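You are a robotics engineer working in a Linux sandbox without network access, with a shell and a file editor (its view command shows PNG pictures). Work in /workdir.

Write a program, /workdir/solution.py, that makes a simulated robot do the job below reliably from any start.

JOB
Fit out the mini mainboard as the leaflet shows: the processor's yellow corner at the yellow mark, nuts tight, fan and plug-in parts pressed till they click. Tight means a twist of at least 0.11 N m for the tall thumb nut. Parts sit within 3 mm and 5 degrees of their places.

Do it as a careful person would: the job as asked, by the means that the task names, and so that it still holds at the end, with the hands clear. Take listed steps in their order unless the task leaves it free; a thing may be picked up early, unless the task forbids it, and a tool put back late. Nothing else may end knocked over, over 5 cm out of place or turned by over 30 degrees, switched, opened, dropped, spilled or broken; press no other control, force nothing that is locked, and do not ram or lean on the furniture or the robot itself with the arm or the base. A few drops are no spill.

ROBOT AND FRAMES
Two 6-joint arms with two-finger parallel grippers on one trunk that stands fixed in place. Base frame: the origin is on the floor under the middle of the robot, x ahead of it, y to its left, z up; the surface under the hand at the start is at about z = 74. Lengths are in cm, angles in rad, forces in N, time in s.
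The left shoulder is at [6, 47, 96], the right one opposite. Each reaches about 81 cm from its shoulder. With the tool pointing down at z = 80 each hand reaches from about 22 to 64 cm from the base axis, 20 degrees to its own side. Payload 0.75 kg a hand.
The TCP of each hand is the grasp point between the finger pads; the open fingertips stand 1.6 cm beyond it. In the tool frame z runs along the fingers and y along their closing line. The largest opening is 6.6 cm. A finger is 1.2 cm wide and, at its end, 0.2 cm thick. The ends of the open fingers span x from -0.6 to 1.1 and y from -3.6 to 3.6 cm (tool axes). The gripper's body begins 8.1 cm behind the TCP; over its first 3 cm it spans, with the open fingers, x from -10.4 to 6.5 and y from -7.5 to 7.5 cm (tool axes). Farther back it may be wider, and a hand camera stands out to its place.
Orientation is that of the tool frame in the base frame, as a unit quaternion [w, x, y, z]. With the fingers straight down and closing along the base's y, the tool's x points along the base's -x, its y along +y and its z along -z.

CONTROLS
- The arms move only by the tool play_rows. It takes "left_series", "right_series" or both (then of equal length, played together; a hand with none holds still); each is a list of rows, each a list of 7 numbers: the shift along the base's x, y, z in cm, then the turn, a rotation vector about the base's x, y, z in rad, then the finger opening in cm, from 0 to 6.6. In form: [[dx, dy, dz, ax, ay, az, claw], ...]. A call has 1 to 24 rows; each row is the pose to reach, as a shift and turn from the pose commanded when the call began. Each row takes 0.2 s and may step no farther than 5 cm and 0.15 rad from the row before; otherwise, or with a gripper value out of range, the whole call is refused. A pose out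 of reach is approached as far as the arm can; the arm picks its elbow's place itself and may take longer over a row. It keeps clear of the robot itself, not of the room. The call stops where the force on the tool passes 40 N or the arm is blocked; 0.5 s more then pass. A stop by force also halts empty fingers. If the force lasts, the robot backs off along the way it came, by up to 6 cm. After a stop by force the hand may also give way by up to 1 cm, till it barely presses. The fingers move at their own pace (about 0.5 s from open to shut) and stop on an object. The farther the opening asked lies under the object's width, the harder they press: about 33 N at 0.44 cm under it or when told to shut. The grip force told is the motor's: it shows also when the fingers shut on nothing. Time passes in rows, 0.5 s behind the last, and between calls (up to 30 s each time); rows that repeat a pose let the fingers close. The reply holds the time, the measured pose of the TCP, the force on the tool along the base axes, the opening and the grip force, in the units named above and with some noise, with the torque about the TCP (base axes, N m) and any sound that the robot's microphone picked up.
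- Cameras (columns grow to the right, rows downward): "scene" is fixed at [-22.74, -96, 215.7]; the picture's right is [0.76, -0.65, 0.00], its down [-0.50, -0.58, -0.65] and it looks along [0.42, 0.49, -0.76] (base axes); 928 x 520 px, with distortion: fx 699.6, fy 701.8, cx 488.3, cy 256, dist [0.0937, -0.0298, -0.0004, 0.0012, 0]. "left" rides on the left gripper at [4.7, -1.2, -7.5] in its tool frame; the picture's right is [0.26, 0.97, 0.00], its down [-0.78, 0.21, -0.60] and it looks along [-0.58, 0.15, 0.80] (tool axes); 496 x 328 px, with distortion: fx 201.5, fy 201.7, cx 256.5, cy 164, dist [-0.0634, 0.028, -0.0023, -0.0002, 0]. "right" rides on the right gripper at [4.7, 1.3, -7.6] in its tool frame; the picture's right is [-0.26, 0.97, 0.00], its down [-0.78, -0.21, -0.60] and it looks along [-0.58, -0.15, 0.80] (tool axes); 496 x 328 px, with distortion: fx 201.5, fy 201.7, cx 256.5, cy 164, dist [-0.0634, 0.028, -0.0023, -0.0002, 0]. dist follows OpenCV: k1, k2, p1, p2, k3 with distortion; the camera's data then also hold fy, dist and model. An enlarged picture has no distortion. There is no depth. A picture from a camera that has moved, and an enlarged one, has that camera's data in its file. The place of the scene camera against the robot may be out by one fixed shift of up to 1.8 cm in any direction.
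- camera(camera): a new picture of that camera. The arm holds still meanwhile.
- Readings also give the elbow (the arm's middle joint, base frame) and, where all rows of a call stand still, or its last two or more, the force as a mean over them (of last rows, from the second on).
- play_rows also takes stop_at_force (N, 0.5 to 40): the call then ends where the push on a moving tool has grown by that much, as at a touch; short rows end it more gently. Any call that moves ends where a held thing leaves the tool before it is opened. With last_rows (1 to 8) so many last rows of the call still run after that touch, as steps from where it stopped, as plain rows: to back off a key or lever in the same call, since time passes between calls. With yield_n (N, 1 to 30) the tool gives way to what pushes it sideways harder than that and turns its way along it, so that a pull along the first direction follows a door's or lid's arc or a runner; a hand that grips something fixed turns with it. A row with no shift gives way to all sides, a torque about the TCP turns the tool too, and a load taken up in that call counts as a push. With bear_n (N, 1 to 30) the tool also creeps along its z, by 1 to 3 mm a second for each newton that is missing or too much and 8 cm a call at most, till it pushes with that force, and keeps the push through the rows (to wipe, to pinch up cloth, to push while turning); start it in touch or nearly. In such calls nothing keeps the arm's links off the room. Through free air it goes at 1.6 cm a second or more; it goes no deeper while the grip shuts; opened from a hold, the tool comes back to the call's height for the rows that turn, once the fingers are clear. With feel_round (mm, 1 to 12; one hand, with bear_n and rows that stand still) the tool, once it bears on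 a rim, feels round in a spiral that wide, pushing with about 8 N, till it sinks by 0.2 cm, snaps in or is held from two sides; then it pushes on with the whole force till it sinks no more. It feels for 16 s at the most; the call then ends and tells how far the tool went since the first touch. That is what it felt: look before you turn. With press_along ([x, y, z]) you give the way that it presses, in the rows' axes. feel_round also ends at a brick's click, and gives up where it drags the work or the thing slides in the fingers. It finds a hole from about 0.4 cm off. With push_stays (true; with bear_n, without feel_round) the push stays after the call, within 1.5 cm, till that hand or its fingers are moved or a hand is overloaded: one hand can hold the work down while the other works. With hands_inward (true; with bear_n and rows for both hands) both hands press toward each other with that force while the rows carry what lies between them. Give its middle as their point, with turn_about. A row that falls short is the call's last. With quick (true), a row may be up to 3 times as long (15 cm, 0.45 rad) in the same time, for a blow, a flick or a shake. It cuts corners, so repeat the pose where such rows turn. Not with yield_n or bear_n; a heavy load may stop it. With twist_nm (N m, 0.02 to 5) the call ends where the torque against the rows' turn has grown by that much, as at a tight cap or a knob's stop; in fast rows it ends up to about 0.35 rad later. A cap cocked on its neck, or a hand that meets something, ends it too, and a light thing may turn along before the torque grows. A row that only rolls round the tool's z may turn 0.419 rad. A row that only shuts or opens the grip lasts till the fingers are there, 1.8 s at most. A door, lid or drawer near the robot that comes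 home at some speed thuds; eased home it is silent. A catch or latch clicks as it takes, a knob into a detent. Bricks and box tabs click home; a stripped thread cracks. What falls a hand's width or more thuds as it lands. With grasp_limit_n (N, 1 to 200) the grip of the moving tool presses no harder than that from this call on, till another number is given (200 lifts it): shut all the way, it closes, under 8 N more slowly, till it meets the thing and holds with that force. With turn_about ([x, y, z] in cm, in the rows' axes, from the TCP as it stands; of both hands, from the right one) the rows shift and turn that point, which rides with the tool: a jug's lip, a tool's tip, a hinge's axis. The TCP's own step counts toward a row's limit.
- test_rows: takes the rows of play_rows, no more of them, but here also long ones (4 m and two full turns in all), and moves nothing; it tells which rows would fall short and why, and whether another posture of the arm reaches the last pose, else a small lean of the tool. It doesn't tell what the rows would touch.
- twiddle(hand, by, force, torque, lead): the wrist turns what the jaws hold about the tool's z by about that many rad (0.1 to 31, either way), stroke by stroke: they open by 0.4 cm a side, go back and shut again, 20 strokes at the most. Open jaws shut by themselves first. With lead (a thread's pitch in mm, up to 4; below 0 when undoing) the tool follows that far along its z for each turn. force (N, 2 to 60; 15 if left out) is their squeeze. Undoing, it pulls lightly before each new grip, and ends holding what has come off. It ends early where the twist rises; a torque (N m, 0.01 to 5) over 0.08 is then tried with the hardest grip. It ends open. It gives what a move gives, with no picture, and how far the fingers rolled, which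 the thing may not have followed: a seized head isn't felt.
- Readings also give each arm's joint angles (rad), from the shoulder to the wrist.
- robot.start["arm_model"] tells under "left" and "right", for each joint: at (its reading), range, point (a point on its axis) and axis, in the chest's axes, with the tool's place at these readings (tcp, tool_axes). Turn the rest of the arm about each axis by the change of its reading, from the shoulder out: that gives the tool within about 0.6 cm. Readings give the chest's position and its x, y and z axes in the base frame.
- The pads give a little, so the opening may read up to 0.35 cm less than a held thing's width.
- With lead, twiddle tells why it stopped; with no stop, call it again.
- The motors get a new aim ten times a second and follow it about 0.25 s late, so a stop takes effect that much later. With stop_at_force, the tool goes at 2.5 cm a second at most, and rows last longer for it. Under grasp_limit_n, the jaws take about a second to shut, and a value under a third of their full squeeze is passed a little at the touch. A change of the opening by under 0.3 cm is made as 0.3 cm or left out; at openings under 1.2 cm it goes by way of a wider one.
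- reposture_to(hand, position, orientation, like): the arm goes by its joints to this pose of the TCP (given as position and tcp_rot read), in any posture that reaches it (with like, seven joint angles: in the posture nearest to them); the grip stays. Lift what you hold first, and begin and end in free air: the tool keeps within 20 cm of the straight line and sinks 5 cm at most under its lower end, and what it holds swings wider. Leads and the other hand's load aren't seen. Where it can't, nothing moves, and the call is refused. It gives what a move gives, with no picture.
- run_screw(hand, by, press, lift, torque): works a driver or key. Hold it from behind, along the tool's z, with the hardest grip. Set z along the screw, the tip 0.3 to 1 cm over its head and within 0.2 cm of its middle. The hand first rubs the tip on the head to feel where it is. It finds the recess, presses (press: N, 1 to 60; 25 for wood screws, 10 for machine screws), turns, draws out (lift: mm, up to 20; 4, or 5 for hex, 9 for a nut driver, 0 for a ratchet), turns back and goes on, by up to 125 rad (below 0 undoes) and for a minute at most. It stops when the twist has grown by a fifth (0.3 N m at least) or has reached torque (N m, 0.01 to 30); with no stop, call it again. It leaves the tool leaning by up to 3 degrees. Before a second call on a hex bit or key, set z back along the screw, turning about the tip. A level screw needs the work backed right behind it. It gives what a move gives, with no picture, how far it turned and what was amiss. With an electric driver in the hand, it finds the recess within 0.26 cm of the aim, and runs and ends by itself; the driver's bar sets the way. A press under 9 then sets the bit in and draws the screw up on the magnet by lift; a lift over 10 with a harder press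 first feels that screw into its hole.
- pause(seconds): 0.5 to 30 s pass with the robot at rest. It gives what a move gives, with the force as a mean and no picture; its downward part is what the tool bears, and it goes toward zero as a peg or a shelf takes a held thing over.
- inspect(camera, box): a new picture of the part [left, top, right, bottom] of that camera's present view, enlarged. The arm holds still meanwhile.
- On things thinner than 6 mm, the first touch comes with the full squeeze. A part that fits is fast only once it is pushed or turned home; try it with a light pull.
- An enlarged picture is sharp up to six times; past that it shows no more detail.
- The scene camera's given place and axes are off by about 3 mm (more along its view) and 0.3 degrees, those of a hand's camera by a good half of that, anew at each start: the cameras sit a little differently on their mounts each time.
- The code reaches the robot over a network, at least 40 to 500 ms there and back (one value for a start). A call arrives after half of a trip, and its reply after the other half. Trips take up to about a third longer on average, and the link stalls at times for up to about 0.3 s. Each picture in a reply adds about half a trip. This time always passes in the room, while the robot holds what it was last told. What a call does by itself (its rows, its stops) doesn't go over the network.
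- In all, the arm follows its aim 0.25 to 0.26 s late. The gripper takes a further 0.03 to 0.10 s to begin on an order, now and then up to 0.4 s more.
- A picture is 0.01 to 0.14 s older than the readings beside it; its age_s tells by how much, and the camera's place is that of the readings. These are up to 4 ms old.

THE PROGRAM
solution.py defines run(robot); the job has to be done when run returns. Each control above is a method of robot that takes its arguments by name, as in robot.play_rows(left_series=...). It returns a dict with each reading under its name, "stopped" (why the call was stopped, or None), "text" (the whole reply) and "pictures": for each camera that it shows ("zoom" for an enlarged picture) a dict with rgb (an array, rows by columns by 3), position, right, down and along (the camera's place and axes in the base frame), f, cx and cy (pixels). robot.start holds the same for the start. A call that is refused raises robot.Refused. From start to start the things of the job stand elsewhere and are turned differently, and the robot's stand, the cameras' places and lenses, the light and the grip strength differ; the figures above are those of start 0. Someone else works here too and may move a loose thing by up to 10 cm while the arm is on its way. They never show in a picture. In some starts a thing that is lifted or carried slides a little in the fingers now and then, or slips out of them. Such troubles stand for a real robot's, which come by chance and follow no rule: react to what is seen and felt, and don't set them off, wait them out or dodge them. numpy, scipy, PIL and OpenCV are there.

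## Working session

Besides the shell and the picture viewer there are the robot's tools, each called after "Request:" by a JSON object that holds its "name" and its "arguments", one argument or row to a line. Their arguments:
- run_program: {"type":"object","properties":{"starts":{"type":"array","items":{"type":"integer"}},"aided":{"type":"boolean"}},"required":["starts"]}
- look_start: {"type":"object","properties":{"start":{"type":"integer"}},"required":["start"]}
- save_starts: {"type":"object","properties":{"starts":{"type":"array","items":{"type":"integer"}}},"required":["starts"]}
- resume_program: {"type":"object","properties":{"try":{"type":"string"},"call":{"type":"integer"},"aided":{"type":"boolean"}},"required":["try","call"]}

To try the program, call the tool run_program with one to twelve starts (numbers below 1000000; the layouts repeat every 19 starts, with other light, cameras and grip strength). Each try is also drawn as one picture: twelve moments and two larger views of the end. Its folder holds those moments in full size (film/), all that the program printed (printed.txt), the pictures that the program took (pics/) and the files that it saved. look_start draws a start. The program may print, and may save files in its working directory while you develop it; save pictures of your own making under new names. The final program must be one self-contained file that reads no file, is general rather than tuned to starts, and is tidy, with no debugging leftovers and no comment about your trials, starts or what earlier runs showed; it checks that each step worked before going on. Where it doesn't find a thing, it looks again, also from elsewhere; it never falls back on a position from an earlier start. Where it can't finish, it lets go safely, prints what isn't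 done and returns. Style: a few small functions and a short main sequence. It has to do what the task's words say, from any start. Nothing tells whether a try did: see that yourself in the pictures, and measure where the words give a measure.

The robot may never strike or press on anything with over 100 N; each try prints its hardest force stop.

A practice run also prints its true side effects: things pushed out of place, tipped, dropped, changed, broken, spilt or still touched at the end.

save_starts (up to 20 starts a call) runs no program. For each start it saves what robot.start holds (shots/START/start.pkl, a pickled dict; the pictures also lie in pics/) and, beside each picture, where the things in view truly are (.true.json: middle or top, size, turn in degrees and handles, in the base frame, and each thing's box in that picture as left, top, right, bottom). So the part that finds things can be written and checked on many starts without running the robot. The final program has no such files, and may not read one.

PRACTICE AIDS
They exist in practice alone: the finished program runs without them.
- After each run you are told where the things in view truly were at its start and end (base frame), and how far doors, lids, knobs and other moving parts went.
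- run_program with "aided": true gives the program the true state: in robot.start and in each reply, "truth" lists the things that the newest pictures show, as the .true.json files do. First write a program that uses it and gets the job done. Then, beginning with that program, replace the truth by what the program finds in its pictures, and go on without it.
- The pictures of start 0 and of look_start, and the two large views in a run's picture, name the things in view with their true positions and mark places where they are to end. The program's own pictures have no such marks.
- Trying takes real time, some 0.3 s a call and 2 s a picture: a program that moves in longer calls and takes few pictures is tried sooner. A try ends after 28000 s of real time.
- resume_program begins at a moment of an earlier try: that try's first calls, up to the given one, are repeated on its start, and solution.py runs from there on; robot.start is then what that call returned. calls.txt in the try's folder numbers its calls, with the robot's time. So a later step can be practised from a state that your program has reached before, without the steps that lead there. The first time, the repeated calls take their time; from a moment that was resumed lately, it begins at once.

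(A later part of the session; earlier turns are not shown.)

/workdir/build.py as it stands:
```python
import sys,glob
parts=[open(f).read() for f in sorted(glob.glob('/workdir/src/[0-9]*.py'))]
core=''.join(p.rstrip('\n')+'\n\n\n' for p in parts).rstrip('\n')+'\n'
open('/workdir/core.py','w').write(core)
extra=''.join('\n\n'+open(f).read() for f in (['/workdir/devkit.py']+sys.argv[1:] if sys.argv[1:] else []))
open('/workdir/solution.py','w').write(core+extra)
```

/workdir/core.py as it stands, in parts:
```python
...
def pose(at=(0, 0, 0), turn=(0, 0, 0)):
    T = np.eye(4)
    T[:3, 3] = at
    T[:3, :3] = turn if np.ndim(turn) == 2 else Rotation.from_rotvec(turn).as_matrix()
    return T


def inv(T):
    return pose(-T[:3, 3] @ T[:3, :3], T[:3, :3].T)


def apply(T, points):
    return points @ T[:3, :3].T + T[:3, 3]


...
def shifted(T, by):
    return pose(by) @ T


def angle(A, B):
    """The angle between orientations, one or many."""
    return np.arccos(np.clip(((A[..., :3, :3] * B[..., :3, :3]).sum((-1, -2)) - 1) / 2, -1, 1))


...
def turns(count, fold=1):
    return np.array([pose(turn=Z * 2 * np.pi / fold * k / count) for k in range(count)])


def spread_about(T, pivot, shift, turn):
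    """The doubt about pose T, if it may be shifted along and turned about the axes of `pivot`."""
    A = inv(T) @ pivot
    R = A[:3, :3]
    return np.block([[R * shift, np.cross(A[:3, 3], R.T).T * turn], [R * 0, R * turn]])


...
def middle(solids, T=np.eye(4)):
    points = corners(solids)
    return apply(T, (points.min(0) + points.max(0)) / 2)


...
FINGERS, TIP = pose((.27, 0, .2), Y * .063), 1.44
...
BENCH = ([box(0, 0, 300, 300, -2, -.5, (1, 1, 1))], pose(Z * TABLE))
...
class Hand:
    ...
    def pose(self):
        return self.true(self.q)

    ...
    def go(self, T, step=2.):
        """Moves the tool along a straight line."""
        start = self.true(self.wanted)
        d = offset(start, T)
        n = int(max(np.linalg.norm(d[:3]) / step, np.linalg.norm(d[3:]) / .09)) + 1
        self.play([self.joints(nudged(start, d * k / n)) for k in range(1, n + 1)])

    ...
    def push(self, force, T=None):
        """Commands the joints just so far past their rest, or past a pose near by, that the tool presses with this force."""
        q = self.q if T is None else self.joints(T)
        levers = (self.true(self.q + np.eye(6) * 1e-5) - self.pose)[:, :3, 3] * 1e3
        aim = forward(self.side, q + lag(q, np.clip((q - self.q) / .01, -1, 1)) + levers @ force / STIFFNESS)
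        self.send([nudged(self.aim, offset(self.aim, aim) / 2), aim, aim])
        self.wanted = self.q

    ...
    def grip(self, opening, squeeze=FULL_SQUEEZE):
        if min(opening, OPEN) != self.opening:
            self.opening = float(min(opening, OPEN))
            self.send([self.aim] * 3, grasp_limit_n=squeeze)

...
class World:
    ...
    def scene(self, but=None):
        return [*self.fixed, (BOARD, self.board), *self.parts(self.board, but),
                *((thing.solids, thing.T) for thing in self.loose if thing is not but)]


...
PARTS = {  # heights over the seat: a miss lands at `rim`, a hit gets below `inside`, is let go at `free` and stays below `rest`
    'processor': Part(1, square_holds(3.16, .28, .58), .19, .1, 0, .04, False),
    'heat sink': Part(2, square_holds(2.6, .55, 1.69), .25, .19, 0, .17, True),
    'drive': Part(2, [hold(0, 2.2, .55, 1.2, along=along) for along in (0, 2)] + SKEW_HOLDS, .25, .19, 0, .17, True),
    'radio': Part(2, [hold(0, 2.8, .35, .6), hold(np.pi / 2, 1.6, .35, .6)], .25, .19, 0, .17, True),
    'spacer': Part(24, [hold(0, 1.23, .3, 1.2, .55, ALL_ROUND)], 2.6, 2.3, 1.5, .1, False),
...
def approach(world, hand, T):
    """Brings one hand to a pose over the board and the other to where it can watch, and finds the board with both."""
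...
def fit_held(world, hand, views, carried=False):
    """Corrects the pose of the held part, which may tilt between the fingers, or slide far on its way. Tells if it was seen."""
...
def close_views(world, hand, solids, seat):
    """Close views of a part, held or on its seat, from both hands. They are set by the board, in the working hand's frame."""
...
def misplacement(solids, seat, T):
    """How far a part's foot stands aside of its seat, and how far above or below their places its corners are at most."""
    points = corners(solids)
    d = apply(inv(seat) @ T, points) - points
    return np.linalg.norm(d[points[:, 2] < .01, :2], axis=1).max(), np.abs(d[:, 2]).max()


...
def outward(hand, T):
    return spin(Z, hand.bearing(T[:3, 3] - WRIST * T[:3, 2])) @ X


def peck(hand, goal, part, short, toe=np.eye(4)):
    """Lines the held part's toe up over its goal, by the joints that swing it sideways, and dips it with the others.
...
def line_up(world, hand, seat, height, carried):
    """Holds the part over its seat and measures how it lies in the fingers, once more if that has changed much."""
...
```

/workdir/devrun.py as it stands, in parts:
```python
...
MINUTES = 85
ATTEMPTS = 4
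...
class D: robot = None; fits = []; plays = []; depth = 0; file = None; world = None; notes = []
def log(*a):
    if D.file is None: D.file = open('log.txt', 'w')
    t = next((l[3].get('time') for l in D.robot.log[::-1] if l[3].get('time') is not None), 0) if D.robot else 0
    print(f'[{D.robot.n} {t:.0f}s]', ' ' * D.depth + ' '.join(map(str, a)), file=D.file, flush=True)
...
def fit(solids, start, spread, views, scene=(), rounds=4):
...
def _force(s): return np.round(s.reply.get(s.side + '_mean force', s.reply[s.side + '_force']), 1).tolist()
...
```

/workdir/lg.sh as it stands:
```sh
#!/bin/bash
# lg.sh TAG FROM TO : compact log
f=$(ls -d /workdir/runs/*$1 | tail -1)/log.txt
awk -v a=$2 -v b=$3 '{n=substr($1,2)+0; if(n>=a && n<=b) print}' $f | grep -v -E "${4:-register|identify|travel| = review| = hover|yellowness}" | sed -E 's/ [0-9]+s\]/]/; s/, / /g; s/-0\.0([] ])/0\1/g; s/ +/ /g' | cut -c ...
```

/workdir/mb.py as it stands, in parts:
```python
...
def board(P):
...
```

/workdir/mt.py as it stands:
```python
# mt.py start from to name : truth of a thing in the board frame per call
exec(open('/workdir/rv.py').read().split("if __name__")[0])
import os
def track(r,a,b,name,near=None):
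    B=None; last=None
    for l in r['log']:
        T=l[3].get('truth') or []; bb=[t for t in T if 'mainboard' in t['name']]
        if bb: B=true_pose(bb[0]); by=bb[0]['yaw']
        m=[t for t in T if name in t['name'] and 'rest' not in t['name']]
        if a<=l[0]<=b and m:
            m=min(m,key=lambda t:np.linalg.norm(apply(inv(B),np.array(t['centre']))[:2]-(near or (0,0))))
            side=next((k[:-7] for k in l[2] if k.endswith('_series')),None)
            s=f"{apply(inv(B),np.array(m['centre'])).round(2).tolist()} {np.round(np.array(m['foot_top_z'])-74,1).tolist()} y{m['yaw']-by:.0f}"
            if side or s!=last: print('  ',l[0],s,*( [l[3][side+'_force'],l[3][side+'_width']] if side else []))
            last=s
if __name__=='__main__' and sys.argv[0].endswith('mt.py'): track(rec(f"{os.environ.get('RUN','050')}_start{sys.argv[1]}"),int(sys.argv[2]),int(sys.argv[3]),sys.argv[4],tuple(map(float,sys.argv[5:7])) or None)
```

```bash
cd /workdir; ./lg.sh 055_start76 1520 1548; RUN=055 python3 mt.py 76 1522 1545 "memory module" 5 .8
```

```text
[1524] fit#626 fit_about memory [1522 1523] share 0.73 moved [0.18 0.04 -0.11] [-0.1 0.0 0.4]
[1525] settle right <45.66 -7.69 80.42 y-178 t1> 0.150 -> [-0.076 0.14 0.023]
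[1528] peck right <45.49 -7.58 75.82 y93 t3> 0.070 <-0.00 -6.65 -0.00 y0 t0> -> [-0.013 0.056 0.004]
[1530] push [4.995 0.227 -5.992] moved [0.0 0 -0.02] [0.98 -4.89 2.21] slant 3.2 read [-2.6 0.7 5.0] 
[1531] push [4.995 0.227 -5.992] moved [-0.07 0.01 -0.16] [0.98 -4.9 2.04] slant 2.3 read [2.9 3.1 3.5] 
[1532] push [4.995 0.227 -5.992] moved [-0.02 0.03 0.01] [1.03 -4.89 2.05] slant 1.2 read [0.3 4.2 4.2] 
[1533] push [0 0 -7.0] moved [-0.01 0.01 0.01] [1.01 -4.89 2.06] slant 1.3 read [-1.2 -2.4 3.2] 
[1537] fit#630 fit_about memory [1535 1536] share 0.68 moved [-0.02 0 -0.01] [1.0 0 -0.2]
[1537] misplacement () <45.90 -7.56 75.42 y93 t0> <45.85 -7.53 75.95 y93 t3> -> (0.062 0.792)
[1537] tuck right memory <45.93 -7.56 75.45 y93 t0> 0.070 -> True
[1538] push [0 0 -8.0] moved [0.03 0.02 0.02] [0.99 -4.89 2.07] slant 2.3 read [0.2 0.9 7.3] 
[1539] grip right 1.47 -> 1.49 0.0
[1540] let_go right 8 -> memory
[1540] inspect right memory 0.475
[1544] fit#634 inspect memory [1542 1543] share 0.09 moved [-0.06 -0.02 -0.02] [0.4 0.0 0.3]
[1544] misplacement () <45.87 -7.58 75.50 y-88 t0> <45.83 -7.59 75.95 y-87 t0> -> (0.067 0.501)
[1544] !! inspect Setback the memory doesn't sit on its seat
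[1544] withdraw 
[1545] push [0.0 0.0 0.0] moved [0.01 0.06 0.03] read [-1.7 1.8 -0.2] 
[1546] grip left 6.68 -> 6.59 0.0
[1547] push [0.0 0.0 0.0] moved [0.05 0.14 0.17] read [1.6 2.1 0.6] 
[1548] grip right 2.39 -> 2.38 0.1
   1522 [4.74, 0.94, 4.7] [3.0, 6.4] y1
   1524 [4.74, 0.94, 4.7] [3.0, 6.3] y1
   1525 [4.91, 0.33, 4.5] [2.5, 6.5] y1 [-4.1, -4.8, -0.1] 0.57
   1526 [5.01, 0.33, 4.5] [2.5, 6.5] y1 [-2.0, -1.1, 0.3] 0.57
   1527 [5.11, 0.32, 4.4] [2.4, 6.4] y0 [-1.9, -2.4, 0.8] 0.57
   1528 [4.92, 0.53, 3.6] [1.5, 5.6] y0 [-4.4, -5.8, 1.2] 0.57
   1529 [4.94, 0.93, 3.9] [1.8, 5.9] y0 [-7.0, -6.1, 2.7] 0.57
   1530 [4.94, 0.93, 3.8] [1.8, 5.9] y0 [-2.6, 0.7, 5.0] 0.57
   1531 [4.94, 0.93, 3.7] [1.8, 5.6] y0 [2.9, 3.1, 3.5] 0.57
   1532 [4.84, 0.93, 3.7] [1.8, 5.6] y0 [0.3, 4.2, 4.2] 0.57
   1533 [4.94, 0.93, 3.7] [1.8, 5.6] y0 [-1.2, -2.4, 3.2] 0.57
   1538 [4.94, 0.93, 3.7] [1.8, 5.6] y0 [0.2, 0.9, 7.3] 0.57
   1539 [4.74, 0.94, 3.9] [2.0, 5.9] y0 [-2.2, -2.6, 1.6] 1.49
   1540 [4.03, 0.86, 2.9] [1.7, 4.2] y21 [0.4, -0.8, -2.4] 1.49
   1545 [4.03, 0.86, 2.9] [1.7, 4.2] y21 [-1.7, 1.8, -0.2] 5.78
```

```bash
cd /workdir; ./lg.sh 055_start81 1590 1615 "register|travel|settle"; RUN=055 python3 mt.py 81 1592 1612 "memory module" 5 .8;  ./lg.sh 055_start87 1080 1108 "register|travel|settle"; RUN=055 python3 mt.py 87 1085 1105 "memory module" 5 .8
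```

```text
[1590] fit#580 fit_about memory [1588 1589] share 0.75 moved [0.11 0.01 0.02] [0.0 0.3 -0.3]
[1595] peck right <46.14 -6.93 75.88 y89 t3> 0.070 <-0.00 -6.65 -0.00 y0 t0> -> [-0.005 -0.015 0.018]
[1597] push [4.999 -0.079 -5.994] moved [0 0 -0.01] [0.69 -5.03 2.13] slant 3.3 read [-4.6 -1.8 3.2] 
[1598] push [4.999 -0.079 -5.994] moved [-0.07 0.01 -0.12] [0.69 -5.02 2.0] slant 2.2 read [1.4 4.5 2.9] 
[1599] push [4.999 -0.079 -5.994] moved [-0.02 0.01 0] [0.74 -5.03 1.99] slant 1.0 read [0.9 4.3 4.6] 
[1600] push [0 0 -7.0] moved [-0.01 0 0] [0.74 -5.03 1.99] slant 0.8 read [1.6 1.9 7.9] 
[1604] fit#584 fit_about memory [1602 1603] share 0.63 moved [-0.04 0.01 0.02] [2.1 0.0 0]
[1604] misplacement () <46.52 -6.94 75.51 y89 t0> <46.48 -6.93 76.02 y89 t3> -> (0.061 0.853)
[1604] tuck right memory <46.58 -6.94 75.52 y89 t0> 0.070 -> True
[1605] push [0 0 -8.0] moved [0.01 -0.02 0] [0.69 -5.02 2.02] slant 2.9 read [-0.3 0.1 8.0] 
[1606] grip right 1.48 -> 1.48 0.1
[1607] let_go right 8 -> memory
[1607] inspect right memory 0.475
[1611] fit#588 inspect memory [1609 1610] share 0.04 moved [-0.01 0.02 -0.03] [0.3 -0.2 -0.1]
[1611] misplacement () <46.50 -6.94 75.50 y-91 t0> <46.49 -6.93 75.95 y-91 t0> -> (0.027 0.485)
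[1611] !! inspect Setback the memory doesn't sit on its seat
[1611] withdraw 
[1612] push [0.0 0.0 0.0] moved [-0.07 0.02 0] read [-0.9 1.2 0.0] 
[1613] grip left 6.66 -> 6.56 0.0
[1614] push [0.0 0.0 0.0] moved [0.1 0.09 0.18] read [0.8 2.6 0.0] 
[1615] grip right 2.38 -> 2.38 0.1
   1592 [5.1, 0.29, 5.3] [3.3, 7.3] y0 [1.5, 2.3, -1.9] 0.58
   1593 [5.2, 0.19, 4.4] [2.4, 6.4] y0 [-0.4, 0.1, 0.3] 0.58
   1594 [5.4, 0.09, 4.1] [2.1, 6.2] y0 [-5.0, -3.5, -0.4] 0.58
   1595 [4.99, 0.39, 3.5] [1.5, 5.6] y0 [-4.9, -5.1, 1.9] 0.58
   1596 [4.99, 0.89, 3.8] [1.7, 5.9] y0 [-7.3, -5.1, 0.9] 0.58
   1597 [4.99, 0.89, 3.8] [1.7, 5.9] y0 [-4.6, -1.8, 3.2] 0.58
   1598 [4.99, 0.89, 3.7] [1.7, 5.7] y0 [1.4, 4.5, 2.9] 0.58
   1599 [4.99, 0.89, 3.7] [1.7, 5.7] y0 [0.9, 4.3, 4.6] 0.58
   1600 [4.99, 0.89, 3.7] [1.7, 5.6] y0 [1.6, 1.9, 7.9] 0.58
   1605 [4.99, 0.89, 3.7] [1.7, 5.6] y0 [-0.3, 0.1, 8.0] 0.58
   1606 [4.79, 0.88, 3.9] [1.9, 6.0] y0 [-1.8, -1.6, 0.3] 1.48
   1607 [4.19, 0.77, 3.0] [1.7, 4.2] y20 [-0.8, 0.0, -2.4] 1.48
   1612 [4.19, 0.77, 3.0] [1.7, 4.2] y20 [-0.9, 1.2, 0.0] 5.76
[1082] fit#490 fit_about memory [1080 1081] share 0.81 moved [0.14 0.03 -0.03] [-0.1 -0.2 -0.1]
[1088] peck right <43.77 -8.81 75.91 y93 t3> 0.070 <-0.00 -6.65 -0.00 y0 t0> -> [0.059 0.052 0.116]
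[1090] push [4.992 0.284 -6.009] moved [-0.01 0 -0.04] [1.1 -4.89 2.12] slant 3.4 read [-3.9 -0.6 2.9] 
[1091] push [4.992 0.284 -6.009] moved [-0.1 0 -0.11] [1.05 -4.92 2.0] slant 2.5 read [0.7 4.4 4.0] 
[1092] push [4.992 0.284 -6.009] moved [-0.02 0 -0.01] [1.12 -4.92 1.98] slant 1.1 read [0.8 3.0 3.8] 
[1093] push [0 0 -7.0] moved [0.0 0 0.0] [1.13 -4.91 1.98] slant 0.9 read [2.2 0.5 6.2] 
[1097] fit#494 fit_about memory [1095 1096] share 0.68 moved [-0.04 0.01 0.01] [1.7 0.4 0.2]
[1097] misplacement () <44.18 -8.82 75.55 y93 t0> <44.16 -8.78 76.03 y94 t3> -> (0.077 0.786)
[1097] tuck right memory <44.21 -8.79 75.54 y93 t0> 0.070 -> True
[1098] push [0 0 -8.0] moved [0.0 0.01 -0.02] [1.07 -4.89 1.97] slant 2.5 read [-0.8 -1.2 6.2] 
[1099] grip right 1.48 -> 1.48 0.2
[1100] let_go right 8 -> memory
[1100] inspect right memory 0.475
[1104] fit#498 inspect memory [1102 1103] share 0.11 moved [-0.05 -0.05 -0.04] [0.8 0.5 -0.3]
[1104] misplacement () <44.16 -8.76 75.52 y-87 t0> <44.13 -8.79 75.96 y-87 t1> -> (0.064 0.526)
[1104] !! inspect Setback the memory doesn't sit on its seat
[1104] withdraw 
[1105] push [0.0 0.0 0.0] moved [-0.01 -0.02 0] read [-1.2 0.9 0.5] 
[1106] grip left 2.09 -> 2.09 0.1
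[1107] push [0.0 0.0 0.0] moved [-0.02 -0.02 0.16] read [-1.6 -0.8 -0.6] 
[1108] grip right 2.38 -> 2.38 0.1
   1085 [5.02, 0.24, 4.5] [2.5, 6.5] y0 [-0.8, 0.4, 0.5] 0.58
   1086 [5.12, 0.23, 4.4] [2.4, 6.5] y0 [-0.3, 0.0, 0.3] 0.58
   1087 [5.12, 0.33, 4.5] [2.5, 6.5] y0 [0.3, 0.6, 1.2] 0.58
   1088 [4.94, 0.54, 3.7] [1.7, 5.7] y0 [-3.0, -4.4, 1.2] 0.58
   1089 [4.96, 0.94, 3.8] [1.7, 5.9] y0 [-5.9, -5.4, 3.0] 0.58
   1090 [4.95, 0.84, 3.8] [1.7, 5.9] y0 [-3.9, -0.6, 2.9] 0.58
   1091 [4.95, 0.84, 3.7] [1.7, 5.6] y0 [0.7, 4.4, 4.0] 0.58
   1092 [4.95, 0.84, 3.7] [1.7, 5.6] y0 [0.8, 3.0, 3.8] 0.58
   1093 [4.95, 0.84, 3.7] [1.7, 5.6] y0 [2.2, 0.5, 6.2] 0.58
   1098 [4.95, 0.84, 3.7] [1.7, 5.6] y0 [-0.8, -1.2, 6.2] 0.58
   1099 [4.75, 0.85, 3.9] [1.9, 5.9] y0 [0.9, 0.7, 0.4] 1.48
   1100 [4.24, 0.68, 2.3] [1.7, 2.9] y180 [-0.5, -0.3, -1.4] 1.48
   1105 [4.24, 0.68, 2.3] [1.7, 2.9] y180 [-1.2, 0.9, 0.5] 1.19
```

```bash
cd /workdir; ./lg.sh 055_start78 1466 1600 "register|travel|settle|push \[4|line_up|= " | cut -c1-140; RUN=055 python3 mt.py 78 1474 1530 "memory module" 5 .8 | cut -c1-70
```

```text
[1469] fit#579 fit_about memory [1467 1468] share 0.83 moved [0.01 0.07 0.07] [-0.5 0.3 0.2]
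[1474] peck right <51.26 2.90 75.91 y89 t3> 0.070 <-0.00 -6.65 -0.00 y0 t0> -> [0.009 -0.051 0.011]
[1476] push [5.0 -0.049 -6.009] moved [-0.02 0.03 -0.14] [0.73 -4.95 1.89] slant 3.4 read [-0.4 3.7 6.6] 
[1477] push [5.0 -0.049 -6.009] moved [-0.07 0 -0.14] [0.73 -4.95 1.86] slant 2.1 read [0.6 4.5 6.4] 
[1478] push [5.0 -0.049 -6.009] moved [-0.01 0.01 -0.02] [0.79 -4.95 1.92] slant 1.1 read [-1.1 3.7 5.9] 
[1479] push [0 0 -7.0] moved [0 0 0] [0.8 -4.96 1.93] slant 1.0 read [-1.1 -1.4 9.6] 
[1483] fit#583 fit_about memory [1481 1482] share 0.76 moved [0.03 -0.06 -0.03] [-0.2 -0.4 -0.4]
[1483] misplacement () <51.73 2.91 75.52 y90 t0> <51.73 3.02 75.91 y89 t1> -> (0.182 0.484)
[1483] tuck right memory <51.70 2.90 75.54 y89 t0> 0.070 -> False
[1488] fit#587 fit_about memory [1486 1487] share 0.88 moved [0.04 0 -0.02] [-0.1 0.0 0.0]
[1491] peck right <51.29 2.94 75.91 y90 t3> 0.081 <-0.00 -6.65 -0.00 y0 t0> -> [0.006 -0.147 -0.068]
[1493] push [5.0 -0.04 -6.02] moved [0.0 0.01 -0.01] [0.82 -5.01 1.95] slant 3.7 read [-2.1 1.2 6.1] 
[1494] push [5.0 -0.04 -6.02] moved [-0.1 -0.03 -0.24] [0.78 -5.04 1.79] slant 2.6 read [-0.2 5.4 4.9] 
[1495] push [5.0 -0.04 -6.02] moved [-0.07 -0.01 -0.12] [0.79 -5.05 1.77] slant 1.5 read [0.5 5.8 5.3] 
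[1496] push [0 0 -7.0] moved [0.0 -0.01 0.0] [0.79 -5.06 1.77] slant 1.5 read [2.0 2.6 10.0] 
[1500] fit#591 fit_about memory [1498 1499] share 0.67 moved [0 -0.02 0.09] [-0.9 -0.2 -0.3]
[1500] misplacement () <51.74 2.91 75.54 y89 t0> <51.76 2.98 75.88 y89 t1> -> (0.119 0.402)
[1500] tuck right memory <51.73 2.93 75.54 y90 t0> 0.081 -> False
[1505] fit#595 fit_about memory [1503 1504] share 0.83 moved [0.04 0.0 -0.06] [-0.1 -0.1 0.4]
[1516] peck right <51.27 2.91 75.90 y89 t3> -0.001 <-0.00 -6.65 -0.00 y0 t0> -> [0.049 -0.164 -0.079]
[1518] push [5.0 -0.05 -6.02] moved [0 0 -0.01] [0.73 -5.12 1.87] slant 3.8 read [-2.4 0.7 3.4] 
[1519] push [5.0 -0.05 -6.02] moved [-0.08 0.02 -0.27] [0.72 -5.09 1.69] slant 2.6 read [1.5 6.9 3.2] 
[1520] push [5.0 -0.05 -6.02] moved [-0.03 -0.01 -0.09] [0.76 -5.12 1.69] slant 1.5 read [0.4 6.1 4.5] 
[1521] push [0 0 -7.0] moved [0.0 -0.01 0.01] [0.74 -5.13 1.67] slant 1.9 read [-3.9 -5.4 6.4] 
[1525] fit#599 fit_about memory [1523 1524] share 0.70 moved [0.02 0.03 0.18] [-1.6 0 0.1]
[1525] misplacement () <51.70 2.89 75.55 y89 t0> <51.75 2.94 75.86 y89 t1> -> (0.079 0.337)
[1525] tuck right memory <51.71 2.91 75.53 y89 t0> -0.001 -> False
[1530] fit#603 fit_about memory [1528 1529] share 0.84 moved [0.05 -0.01 -0.02] [-0.1 0.1 0.1]
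[1545] peck right <51.26 2.93 75.90 y89 t3> 0.043 <-0.00 -6.65 -0.00 y0 t0> -> [0.139 -0.05 0.145]
[1547] push [5.0 -0.052 -6.024] moved [-0.05 -0.02 -0.38] [0.73 -5.03 1.66] slant 3.6 read [-0.1 4.2 6.3] 
[1548] push [5.0 -0.052 -6.024] moved [-0.02 0.01 -0.02] [0.79 -5.01 1.75] slant 2.3 read [1.3 6.4 4.9] 
[1549] push [5.0 -0.052 -6.024] moved [0.02 -0.01 0.03] [0.87 -5.03 1.85] slant 1.4 read [-0.1 0.8 0.6] 
[1550] push [0 0 -7.0] moved [0.03 -0.02 -0.04] [0.89 -5.04 1.81] slant 1.5 read [-0.4 -0.5 6.9] 
[1554] fit#607 fit_about memory [1552 1553] share 0.78 moved [-0.01 0.01 0.16] [-1.5 0.0 0.0]
[1554] misplacement () <51.75 2.90 75.56 y89 t0> <51.86 3.02 75.99 y89 t0> -> (0.162 0.441)
[1554] tuck right memory <51.69 2.93 75.53 y89 t0> 0.043 -> False
[1559] fit#611 fit_about memory [1557 1558] share 0.84 moved [-0.02 -0.02 -0.13] [-0.2 0.0 0.0]
[1563] peck right <51.33 2.93 75.90 y90 t3> 0.071 <-0.00 -6.65 -0.00 y0 t0> -> [-0.014 0.065 0.36]
[1565] push [5.0 -0.041 -6.021] moved [0.14 0 -0.64] [0.76 -4.85 1.29] slant 3.5 read [-2.4 -0.6 -0.7] 
[1566] push [5.0 -0.041 -6.021] moved [-0.05 0.02 -0.39] [0.77 -4.8 0.97] slant 2.6 read [3.3 7.4 1.8] 
[1567] push [5.0 -0.041 -6.021] moved [0 0.04 -0.01] [0.84 -4.74 1.05] slant 1.5 read [0.4 3.5 3.7] 
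[1568] push [0 0 -7.0] moved [0.03 0 -0.02] [0.88 -4.74 1.05] slant 1.3 read [0.2 -2.5 6.0] 
[1572] fit#615 fit_about memory [1570 1571] share 0.81 moved [0.0 0.03 0.25] [-1.6 -0.1 0.1]
[1572] misplacement () <51.75 2.88 75.53 y89 t0> <51.87 3.36 75.32 y90 t0> -> (0.602 0.241)
[1572] tuck right memory <51.77 2.92 75.53 y90 t0> 0.071 -> False
[1577] fit#619 fit_about memory [1575 1576] share 0.85 moved [0.02 0.0 0.03] [-0.1 0 -0.1]
[1587] peck right <51.31 2.81 75.91 y89 t3> 0.071 <-0.00 -6.65 -0.00 y0 t0> -> [-0.053 -0.088 -0.047]
[1589] push [5.0 -0.047 -6.021] moved [-0.04 -0.01 -0.19] [0.65 -5.03 1.59] slant 3.1 read [1.0 4.2 7.2] 
[1590] push [5.0 -0.047 -6.021] moved [-0.02 -0.02 -0.05] [0.7 -5.04 1.63] slant 1.9 read [0.7 6.3 5.0] 
[1591] push [5.0 -0.047 -6.021] moved [-0.02 -0.03 0] [0.75 -5.08 1.73] slant 0.8 read [1.0 5.8 5.3] 
[1592] push [0 0 -7.0] moved [0.0 -0.02 0.0] [0.76 -5.09 1.74] slant 0.7 read [-0.1 0.5 7.3] 
[1596] fit#623 fit_about memory [1594 1595] share 0.65 moved [0.01 -0.04 0.11] [-1.1 -0.1 -0.5]
[1596] misplacement () <51.74 2.79 75.52 y89 t0> <51.74 2.91 75.87 y89 t0> -> (0.121 0.430)
[1596] tuck right memory <51.75 2.81 75.54 y89 t0> 0.071 -> False
[1596] !! insert Setback the memory didn't go in
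[1596] withdraw 
[1597] push [0.0 0.0 0.0] moved [-0.02 0.01 -0.03] read [0.1 0.3 -0.4] HEARD
[1598] grip left 4.9 -> 4.9 0.0
[1599] push [0.0 0.0 0.0] moved [0.05 0.06 0.38] [0.82 -4.91 2.25] slant -0.4 read [1.2 1.2 0.1] 
   1474 [4.99, 0.49, 3.6] [1.5, 5.6] y0 [-2.4, -1.3, 3.1] 0.58
   1475 [4.89, 0.89, 3.7] [1.7, 5.7] y0 [-3.6, -2.9, 3.0] 0.58
   1476 [4.89, 0.89, 3.7] [1.8, 5.5] y0 [-0.4, 3.7, 6.6] 0.59
   1477 [4.89, 0.89, 3.6] [1.8, 5.3] y0 [0.6, 4.5, 6.4] 0.58
   1478 [4.89, 0.89, 3.6] [1.8, 5.3] y0 [-1.1, 3.7, 5.9] 0.58
   1479 [4.89, 0.89, 3.6] [1.8, 5.3] y0 [-1.1, -1.4, 9.6] 0.58
   1484 [4.99, 0.69, 4.4] [2.6, 6.1] y0 [4.0, 6.5, -1.3] 0.58
   1485 [4.89, 0.69, 4.7] [3.0, 6.4] y1
   1489 [5.0, 0.29, 4.6] [2.5, 6.7] y0 [-2.4, -4.6, 0.2] 0.58
   1490 [5.0, 0.19, 4.2] [2.1, 6.2] y1 [-2.3, -4.5, 0.8] 0.58
   1491 [4.89, 0.39, 3.6] [1.5, 5.6] y0 [-5.8, -9.4, 3.9] 0.58
   1492 [4.89, 0.89, 3.7] [1.7, 5.7] y0 [-6.7, -9.0, 3.2] 0.58
   1493 [4.89, 0.89, 3.7] [1.7, 5.7] y0 [-2.1, 1.2, 6.1] 0.59
   1494 [4.89, 0.89, 3.6] [1.7, 5.5] y0 [-0.2, 5.4, 4.9] 0.59
   1495 [4.89, 0.79, 3.5] [1.8, 5.3] y0 [0.5, 5.8, 5.3] 0.59
   1496 [4.89, 0.79, 3.5] [1.8, 5.3] y0 [2.0, 2.6, 10.0] 0.58
   1501 [4.99, 0.49, 4.2] [2.5, 6.0] y1 [0.3, 2.5, -1.7] 0.58
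   1502 [5.09, 0.49, 4.2] [2.5, 6.0] y1
   1503 [5.09, 0.49, 4.3] [2.5, 6.0] y1
   1504 [4.99, 0.49, 4.3] [2.6, 6.1] y1
   1506 [4.9, 0.09, 4.2] [2.1, 6.4] y0 [-4.5, -7.2, -0.2] 0.58
   1507 [5.0, 0.19, 5.3] [3.2, 7.4] y0 [0.7, -1.2, -2.1] 0.58
   1508 [4.7, 0.28, 4.8] [2.7, 6.8] y1 [-1.0, -3.1, 0.4] 0.58
   1509 [5.0, 0.29, 5.4] [3.3, 7.5] y0 [-0.2, -1.2, -2.3] 0.58
   1510 [4.69, 0.38, 4.8] [2.8, 6.9] y0 [-0.9, -0.8, 1.2] 0.58
   1511 [5.1, 0.19, 4.9] [2.8, 7.0] y0 [-0.9, -0.5, -2.0] 0.58
   1512 [4.99, 0.39, 4.4] [2.4, 6.5] y0 [-2.6, -4.2, 0.7] 0.58
   1513 [4.8, 0.28, 5.5] [3.5, 7.6] y0 [3.4, 4.9, -0.3] 0.58
   1514 [5.0, 0.29, 4.4] [2.3, 6.5] y0 [1.1, 2.0, 1.0] 0.58
   1515 [5.1, 0.19, 4.1] [2.0, 6.3] y0 [-1.0, -0.4, 0.1] 0.58
   1516 [4.89, 0.39, 3.6] [1.5, 5.7] y0 [-5.8, -8.8, 2.4] 0.58
   1517 [4.88, 0.99, 3.7] [1.8, 5.7] y0 [-5.0, -6.1, 1.5] 0.58
   1518 [4.88, 0.99, 3.7] [1.8, 5.7] y0 [-2.4, 0.7, 3.4] 0.58
   1519 [4.89, 0.89, 3.6] [1.8, 5.4] y0 [1.5, 6.9, 3.2] 0.58
   1520 [4.89, 0.89, 3.5] [1.8, 5.2] y0 [0.4, 6.1, 4.5] 0.58
   1521 [4.89, 0.89, 3.5] [1.8, 5.2] y0 [-3.9, -5.4, 6.4] 0.58
   1526 [5.29, 0.69, 4.4] [2.6, 6.2] y0 [1.4, 2.7, -2.5] 0.58
   1527 [5.09, 0.79, 4.6] [2.8, 6.3] y0
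   1528 [5.09, 0.79, 4.6] [2.8, 6.4] y0
   1529 [5.09, 0.79, 4.6] [2.9, 6.4] y0
   1530 [5.09, 0.79, 4.7] [2.9, 6.4] y0
```

```bash
cd /workdir; export RUN=055; echo 82; python3 mt.py 82 1213 1250 "memory module" 5 .8 | cut -c1-70;  echo 85; python3 mt.py 85 1376 1412 "memory module" 5 .8 | cut -c1-70; ./lg.sh 055_start85 1386 1418 "register|travel|line_up|= " | cut -c1-120
```

```text
82
   1213 [5.1, 0.16, 4.3] [2.2, 6.3] y180 [1.0, 1.0, 0.0] 0.57
   1214 [4.99, 0.35, 3.5] [1.5, 5.6] y180 [-4.9, -7.6, 1.8] 0.57
   1215 [4.95, 0.85, 3.6] [1.6, 5.7] y180 [-4.6, -5.5, 1.1] 0.57
   1216 [4.95, 0.85, 3.6] [1.6, 5.6] y180 [-3.4, 0.8, 5.0] 0.57
   1217 [4.95, 0.85, 3.6] [1.6, 5.6] y180 [1.6, 6.1, 4.9] 0.57
   1218 [4.95, 0.85, 3.6] [1.6, 5.6] y180 [0.9, 5.7, 5.6] 0.57
   1219 [4.95, 0.85, 3.6] [1.6, 5.6] y180 [0.3, 1.8, 7.3] 0.57
   1224 [4.95, 0.85, 3.6] [1.6, 5.5] y180 [1.8, 3.2, 8.8] 0.57
   1225 [4.95, 0.85, 3.6] [1.6, 5.5] y180 [-3.2, -4.9, 0.6] 1.48
   1226 [4.95, 0.85, 3.6] [1.6, 5.5] y180 [0.3, 0.1, -2.8] 1.48
   1231 [4.95, 0.85, 3.6] [1.6, 5.5] y180 [1.8, 0.7, 1.0] 1.48
   1232 [4.95, 0.85, 3.6] [1.6, 5.5] y180 [0.7, 0.2, 0.1] 1.48
   1233 [4.95, 0.85, 3.6] [1.6, 5.5] y180 [-1.7, 1.7, -0.7] 3.99
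   1234 [4.95, 0.85, 3.6] [1.6, 5.5] y180 [-0.6, -1.3, -1.5] 1.48
   1237 [4.95, 0.85, 3.6] [1.6, 5.5] y180 [1.0, -1.9, 0.2] 0.19
   1238 [4.95, 0.85, 3.6] [1.6, 5.5] y180 [-5.0, 5.5, 0.3] 0.19
   1239 [5.05, 0.85, 3.6] [1.6, 5.5] y180 [-2.1, 3.2, 4.9] 0.19
   1240 [5.05, 0.85, 3.5] [1.5, 5.5] y180 [2.4, -4.2, 9.7] 0.19
   1241 [4.95, 0.85, 3.5] [1.5, 5.5] y180 [2.5, -2.8, 16.9] 0.19
   1242 [4.96, 0.75, 3.1] [1.5, 4.8] y180 [-2.3, 1.6, 22.5] 0.23
   1243 [5.06, 0.75, 3.2] [1.5, 4.8] y180 [-3.6, 3.5, -0.2] 0.19
   1244 [4.96, 0.75, 3.2] [1.5, 4.8] y180 [0.7, -1.0, -0.1] 1.48
   1245 [4.96, 0.75, 3.2] [1.5, 4.8] y180 [0.4, -0.4, -2.4] 1.48
   1246 [4.96, 0.75, 3.2] [1.5, 4.8] y180 [-0.4, 0.9, -1.0] 3.99
85
   1376 [5.21, 0.32, 4.3] [2.3, 6.3] y0 [-3.1, -3.0, -0.9] 0.59
   1377 [5.02, 0.53, 3.6] [1.5, 5.6] y0 [-4.8, -6.2, 1.4] 0.59
   1378 [5.03, 0.82, 3.6] [1.6, 5.6] y0 [-5.7, -7.3, 1.7] 0.59
   1379 [5.03, 0.82, 3.6] [1.6, 5.6] y0 [-6.1, -4.9, 3.1] 0.59
   1380 [5.03, 0.82, 3.6] [1.6, 5.5] y0 [1.0, 6.1, 3.6] 0.59
   1381 [5.03, 0.82, 3.6] [1.6, 5.5] y0 [1.0, 5.3, 4.8] 0.59
   1382 [5.03, 0.82, 3.6] [1.6, 5.5] y0 [2.4, 3.7, 8.7] 0.59
   1387 [5.03, 0.82, 3.5] [1.6, 5.5] y0 [2.0, 3.5, 10.3] 0.59
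   1388 [5.03, 0.82, 3.5] [1.6, 5.5] y0 [0.0, 0.3, 1.4] 1.47
   1389 [5.03, 0.82, 3.5] [1.6, 5.5] y0 [0.4, 0.9, -2.0] 1.47
   1394 [5.03, 0.82, 3.5] [1.6, 5.5] y0 [2.9, 3.5, 0.1] 1.47
   1397 [5.03, 0.82, 3.5] [1.6, 5.5] y0 [3.2, 4.1, -1.2] 0.35
   1398 [5.03, 0.82, 3.5] [1.6, 5.5] y0 [-4.2, -5.9, 0.2] 0.35
   1399 [5.03, 0.82, 3.5] [1.6, 5.5] y0 [0.1, -0.1, -1.4] 0.35
   1400 [5.03, 0.82, 3.5] [1.6, 5.5] y0 [0.2, 1.2, 0.7] 0.35
   1401 [5.03, 0.82, 3.5] [1.6, 5.5] y0 [-2.5, -4.7, -0.1] 0.35
   1402 [5.03, 0.82, 3.5] [1.6, 5.5] y0 [-3.6, -5.1, 0.5] 0.35
   1403 [5.03, 0.82, 3.5] [1.6, 5.5] y0 [2.0, 1.8, -2.2] 0.35
   1404 [5.03, 0.82, 3.5] [1.6, 5.5] y0 [-0.6, -0.4, 1.1] 0.35
   1405 [5.03, 0.82, 3.5] [1.6, 5.5] y0 [0.0, 0.2, -2.3] 0.35
   1406 [5.03, 0.82, 3.5] [1.6, 5.5] y0 [0.9, 0.3, 0.8] 0.35
   1407 [5.03, 0.82, 3.5] [1.6, 5.5] y0 [-3.0, -4.5, 5.4] 0.35
   1408 [5.03, 0.82, 3.5] [1.5, 5.5] y0 [0.7, -0.4, 11.1] 0.35
   1409 [5.13, 0.82, 3.5] [1.5, 5.4] y0 [-1.7, -3.5, 19.3] 0.38
   1410 [5.13, 0.82, 3.1] [1.4, 4.8] y0 [-1.4, -3.3, 24.5] 0.42
   1411 [5.13, 0.82, 3.1] [1.5, 4.8] y0 [1.9, 5.2, 2.2] 0.38
   1412 [5.23, 0.82, 3.1] [1.5, 4.8] y0 [-1.7, -3.1, -0.4] 1.47
[1386] fit#543 fit_about memory [1384 1385] share 0.52 moved [-0.01 0 -0.03] [2.0 -0.1 0]
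[1386] misplacement () <47.52 -0.25 75.43 y91 t0> <47.50 -0.26 75.84 y91 t2> -> (0.032 0.699)
[1386] tuck right memory <47.53 -0.25 75.47 y91 t0> 0.070 -> True
[1387] push [0 0 -8.0] moved [0.01 -0.03 -0.01] [0.91 -4.99 1.91] slant 2.3 read [2.0 3.5 10.3] 
[1388] grip right 1.49 -> 1.47 0.0
[1389] let_go right 8 -> memory
[1389] inspect right memory 0.475
[1393] fit#547 inspect memory [1391 1392] share 0.60 moved [0.02 0 -0.04] [-2.2 0.3 0.2]
[1393] misplacement () <47.48 -0.28 75.44 y-89 t0> <47.44 -0.27 75.87 y-88 t2> -> (0.055 0.695)
[1393] click_in memory
[1393] best_press memory -> (right <0.00 0.20 5.11 y-90 t22>)
[1397] grip right 0.3 -> 0.35 0.1
[1406] settle right <48.62 -0.26 81.97 y-179 t22> 0.080 -> [0.055 0.017 0.113]
[1408] push [0 0 -10.0] moved [0.04 -0.15 -0.12] read [0.7 -0.4 11.1] 
[1409] push [0 0 -17.0] moved [0.01 -0.1 -0.07] read [-1.7 -3.5 19.3] 
[1410] ** heard: snap
[1410] push [0 0 -22.0] moved [-0.12 -0.03 -0.29] read [-1.4 -3.3 24.5] HEARD
[1411] push [0.0 0.0 0.0] moved [-0.04 0.03 0.07] read [1.9 5.2 2.2] HEARD
[1412] grip right 1.5 -> 1.47 0.1
[1414] grip right 4 -> 3.95 0.1
[1414] inspect right memory 0
[1418] fit#553 inspect memory [1416 1417] share 0.71 moved [-0.01 -0.23 0] [-0.2 3.9 0.0]
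[1418] misplacement () <47.45 -0.29 75.41 y-89 t0> <47.44 -0.41 75.41 y-89 t4> -> (0.122 0.052)
[1418] fetch memory
[1418] hover memory
```

```bash
cd /workdir; cat devkit.py | head -70; cat > e40.py <<'EOF'
ONLY=['memory']; MINUTES=13; ATTEMPTS=2
RNG=np.random.default_rng()
def tru(world, seat):
    T=next(l[3]['truth'] for l in D.robot.log[::-1] if l[3].get('truth'))
    P=(world.board@seat)[:3,3]
    m=min((t for t in T if 'memory module' in t['name']),key=lambda t:np.linalg.norm(np.array(t['centre'])[:2]-P[:2]))
    return f"{m['foot_top_z'][0]-74:.1f}/{m['foot_top_z'][1]-74:.1f}/t{m['tilt']}"
def state(seat, T, way):
    d=inv(seat)@T; return f"x{d[0,3]:.2f} y{way*d[1,3]:.2f} z{d[2,3]:.2f} toe{(d@pose(Y*way*6.65))[2,3]:.2f} r{np.degrees(d[0,2]):.1f}"
def insert(world, hand, step, place):
    part, thing = PARTS[step.kind], hand.held
    seat = step.T @ min(turns(part.fold), key=lambda twin: angle(world.board @ step.T @ twin, place))
    approach(world, hand, shifted(world.board @ seat @ inv(thing.T), Z * (part.rim + 6)))
    for attempt in range(30):
        line_up(world, hand, seat, part.rim + 1.1, attempt == 0)
        hand.heard=False
        h,o,n,fa,hard,rel,op=[RNG.choice(c) for c in ((0,.17),(.05,.2),(0,2),(2,5),(0,1),(2,8),(1.05,1.48))]
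        goal=world.board@seat
        way = np.sign(goal[:3, 1] @ outward(hand, goal @ inv(hand.held.T)))
        toe, force = pose(Y * way * 6.65), fa * way * goal[:3, 1] - 6 * Z
        held = hand.held.T @ toe
        slanted=lambda T,by: T @ pose(turn=-X * way * by)
        m=peck(hand, slanted(goal @ toe @ pose(-Y * way * .45), .055) @ inv(toe), part, .07, toe)
        out=[f'h{h} o{o} n{n} f{fa} H{hard} R{rel} W{op} | pk{m[2]:.2f}', tru(world,seat)]
        if m[2]>.27: log('EXP',*out,'missed'); continue
        hand.go(slanted(goal @ toe @ pose((0, way * o, h)), .055) @ inv(held), .12)
        hand.push(force); out.append(tru(world,seat))
        for _ in range(n): hand.push(force, slanted(hand.pose @ held, -.018) @ inv(held))
        hand.push(-7*Z); out.append(tru(world,seat))
        if hard:
            z0=hand.pose[2,3]; T0=hand.pose
            for f in (12,17,21,25):
                if not hand.heard and z0-hand.pose[2,3]<.6: hand.push(-f*Z, shifted(T0, Z*(hand.pose-T0)[2,3])); last=_force(hand)[2]
            out+=[f'hard {last} dz{hand.pose[2,3]-z0:.2f}', 'CLICK'*hand.heard, tru(world,seat)]
            hand.push(-7*Z)
        fit_held(world, hand, close_views(world, hand, thing.solids, seat))
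        out+=['|', state(world.board@seat, hand.pose@thing.T, way)]
        if misplacement(thing.solids, world.board@seat, hand.pose@thing.T)[0]>.3: log('EXP',*out,'aside'); continue
        hand.push(-rel*Z); T=hand.pose@thing.T; P=hand.pose
        hand.grip(op); out+=['| open', tru(world,seat), f'dz{(hand.pose-P)[2,3]:.2f}']
        thing.T=inv(hand.pose)@T
        views=close_views(world, hand, thing.solids, seat); out.append(tru(world,seat))
        T=hand.pose@thing.T
        T,share=fit(thing.solids,T,spread_about(T,T,(.08,.08,.15),(.025,.07,.01)),views,[(BENCH[0], world.board), *world.scene()],5)
        out+=[f's{share:.2f}',state(world.board@seat,T,way)]
        log('EXP',*out)
        hand.grip(0); thing.T=inv(hand.pose)@T
        thing.T=shifted(thing.T, -Y * apply(thing.T, middle(thing.solids))[1])
        hand.wanted=hand.q
        if (hand.pose@FINGERS@pose(Z*TIP))[2,3]-T[2,3]<1.5:
            hand.grip(1.3); hand.go(shifted(hand.pose,Z*.6),.2); hand.grip(0); thing.T=inv(hand.pose)@T
        hand.go(shifted(hand.pose,Z*1.2),.3)
EOF
python3 build.py devrun.py e40.py
```

```text
import pickle as _pk, sys as _sys, time as _time, os as _os, re as _re
np.set_printoptions(suppress=True, linewidth=200, precision=2)
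NAMES = {'green mainboard': 'board', 'processor': 'processor', 'low cooler': 'cooler', 'orange spacer': 'spacer', 'tall thumb nut': 'nut',
         'red memory module': 'memory', 'small fan': 'fan', 'blue drive': 'drive', 'gold heat sink': 'heat sink', 'purple radio module': 'radio', 'memory rest': 'memory rack'}
class Proxy:
    def __init__(s, robot, n=0):
        s.r, s.n, s.start, s.Refused, s.truth, s.log = robot, n, robot.start, robot.Refused, robot.start.get('truth'), []
    def __getattr__(s, name):
        f = getattr(s.r, name)
        def call(**kw):
            r = f(**kw); s.n += 1
            if r.get('truth'): s.truth = r['truth']
            s.log.append((s.n, name, kw, {k: v for k, v in r.items() if k != 'pictures'}))
            if 'hook' in s.__dict__: s.hook(name, r)
            return r
        return call
def extra(reply):
    return ' | '.join(l for l in reply['text'].split('\n') if not _re.match(r'(left_|right_|chest |time)', l) and l.strip())[:400]
def true_pose(t):
    return pose([*t['centre'][:2], t['foot_top_z'][0]], Z * np.radians(t['yaw']))
def truth_of(robot, kind):
    return [t for t in robot.truth if NAMES.get(t['name']) == kind]
def draw(view, solids, T, around=(), s=1, im=None, col=(255, 0, 255)):
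    if im is None: im = cv2.resize(np.clip(view.rgb * 150, 0, 255).astype('uint8'), None, fx=s, fy=s, interpolation=cv2.INTER_CUBIC)
    rows, px, ac, a, b = outline(view, solids, T, around)
    for p in (px + .5) * s - .5: cv2.circle(im, (int(p[0] * 16), int(p[1] * 16)), 10, col, -1, cv2.LINE_AA, 4)
    return im
def save(ims, name='tmp/a.png', n=3):
    h = max(i.shape[0] for i in ims); w = max(i.shape[1] for i in ims)
    ims = [np.pad(i, ((0, h - i.shape[0]), (0, w - i.shape[1]), (0, 0))) for i in ims]
    while len(ims) % n: ims.append(ims[0] * 0)
    cv2.imwrite(name, np.vstack([np.hstack(ims[i:i + n]) for i in range(0, len(ims), n)])[..., ::-1])
def raw(view): return np.clip(view.rgb * 150, 0, 255).astype('uint8')
class _P(_pk.Pickler):
    def persistent_id(s, o):
        if isinstance(o, Proxy): return 'robot'
        if isinstance(o, type) and globals().get(o.__name__) is o and o.__module__ == Proxy.__module__: return o.__name__
class _U(_pk.Unpickler):
    robot = None
    def persistent_load(s, i): return s.robot if i == 'robot' else globals()[i]
def dump(o, name):
    with open(name, 'wb') as f: _P(f).dump(o)
def undump(name, robot=None):
    u = _U(open(name, 'rb')); u.robot = robot; return u.load()
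```

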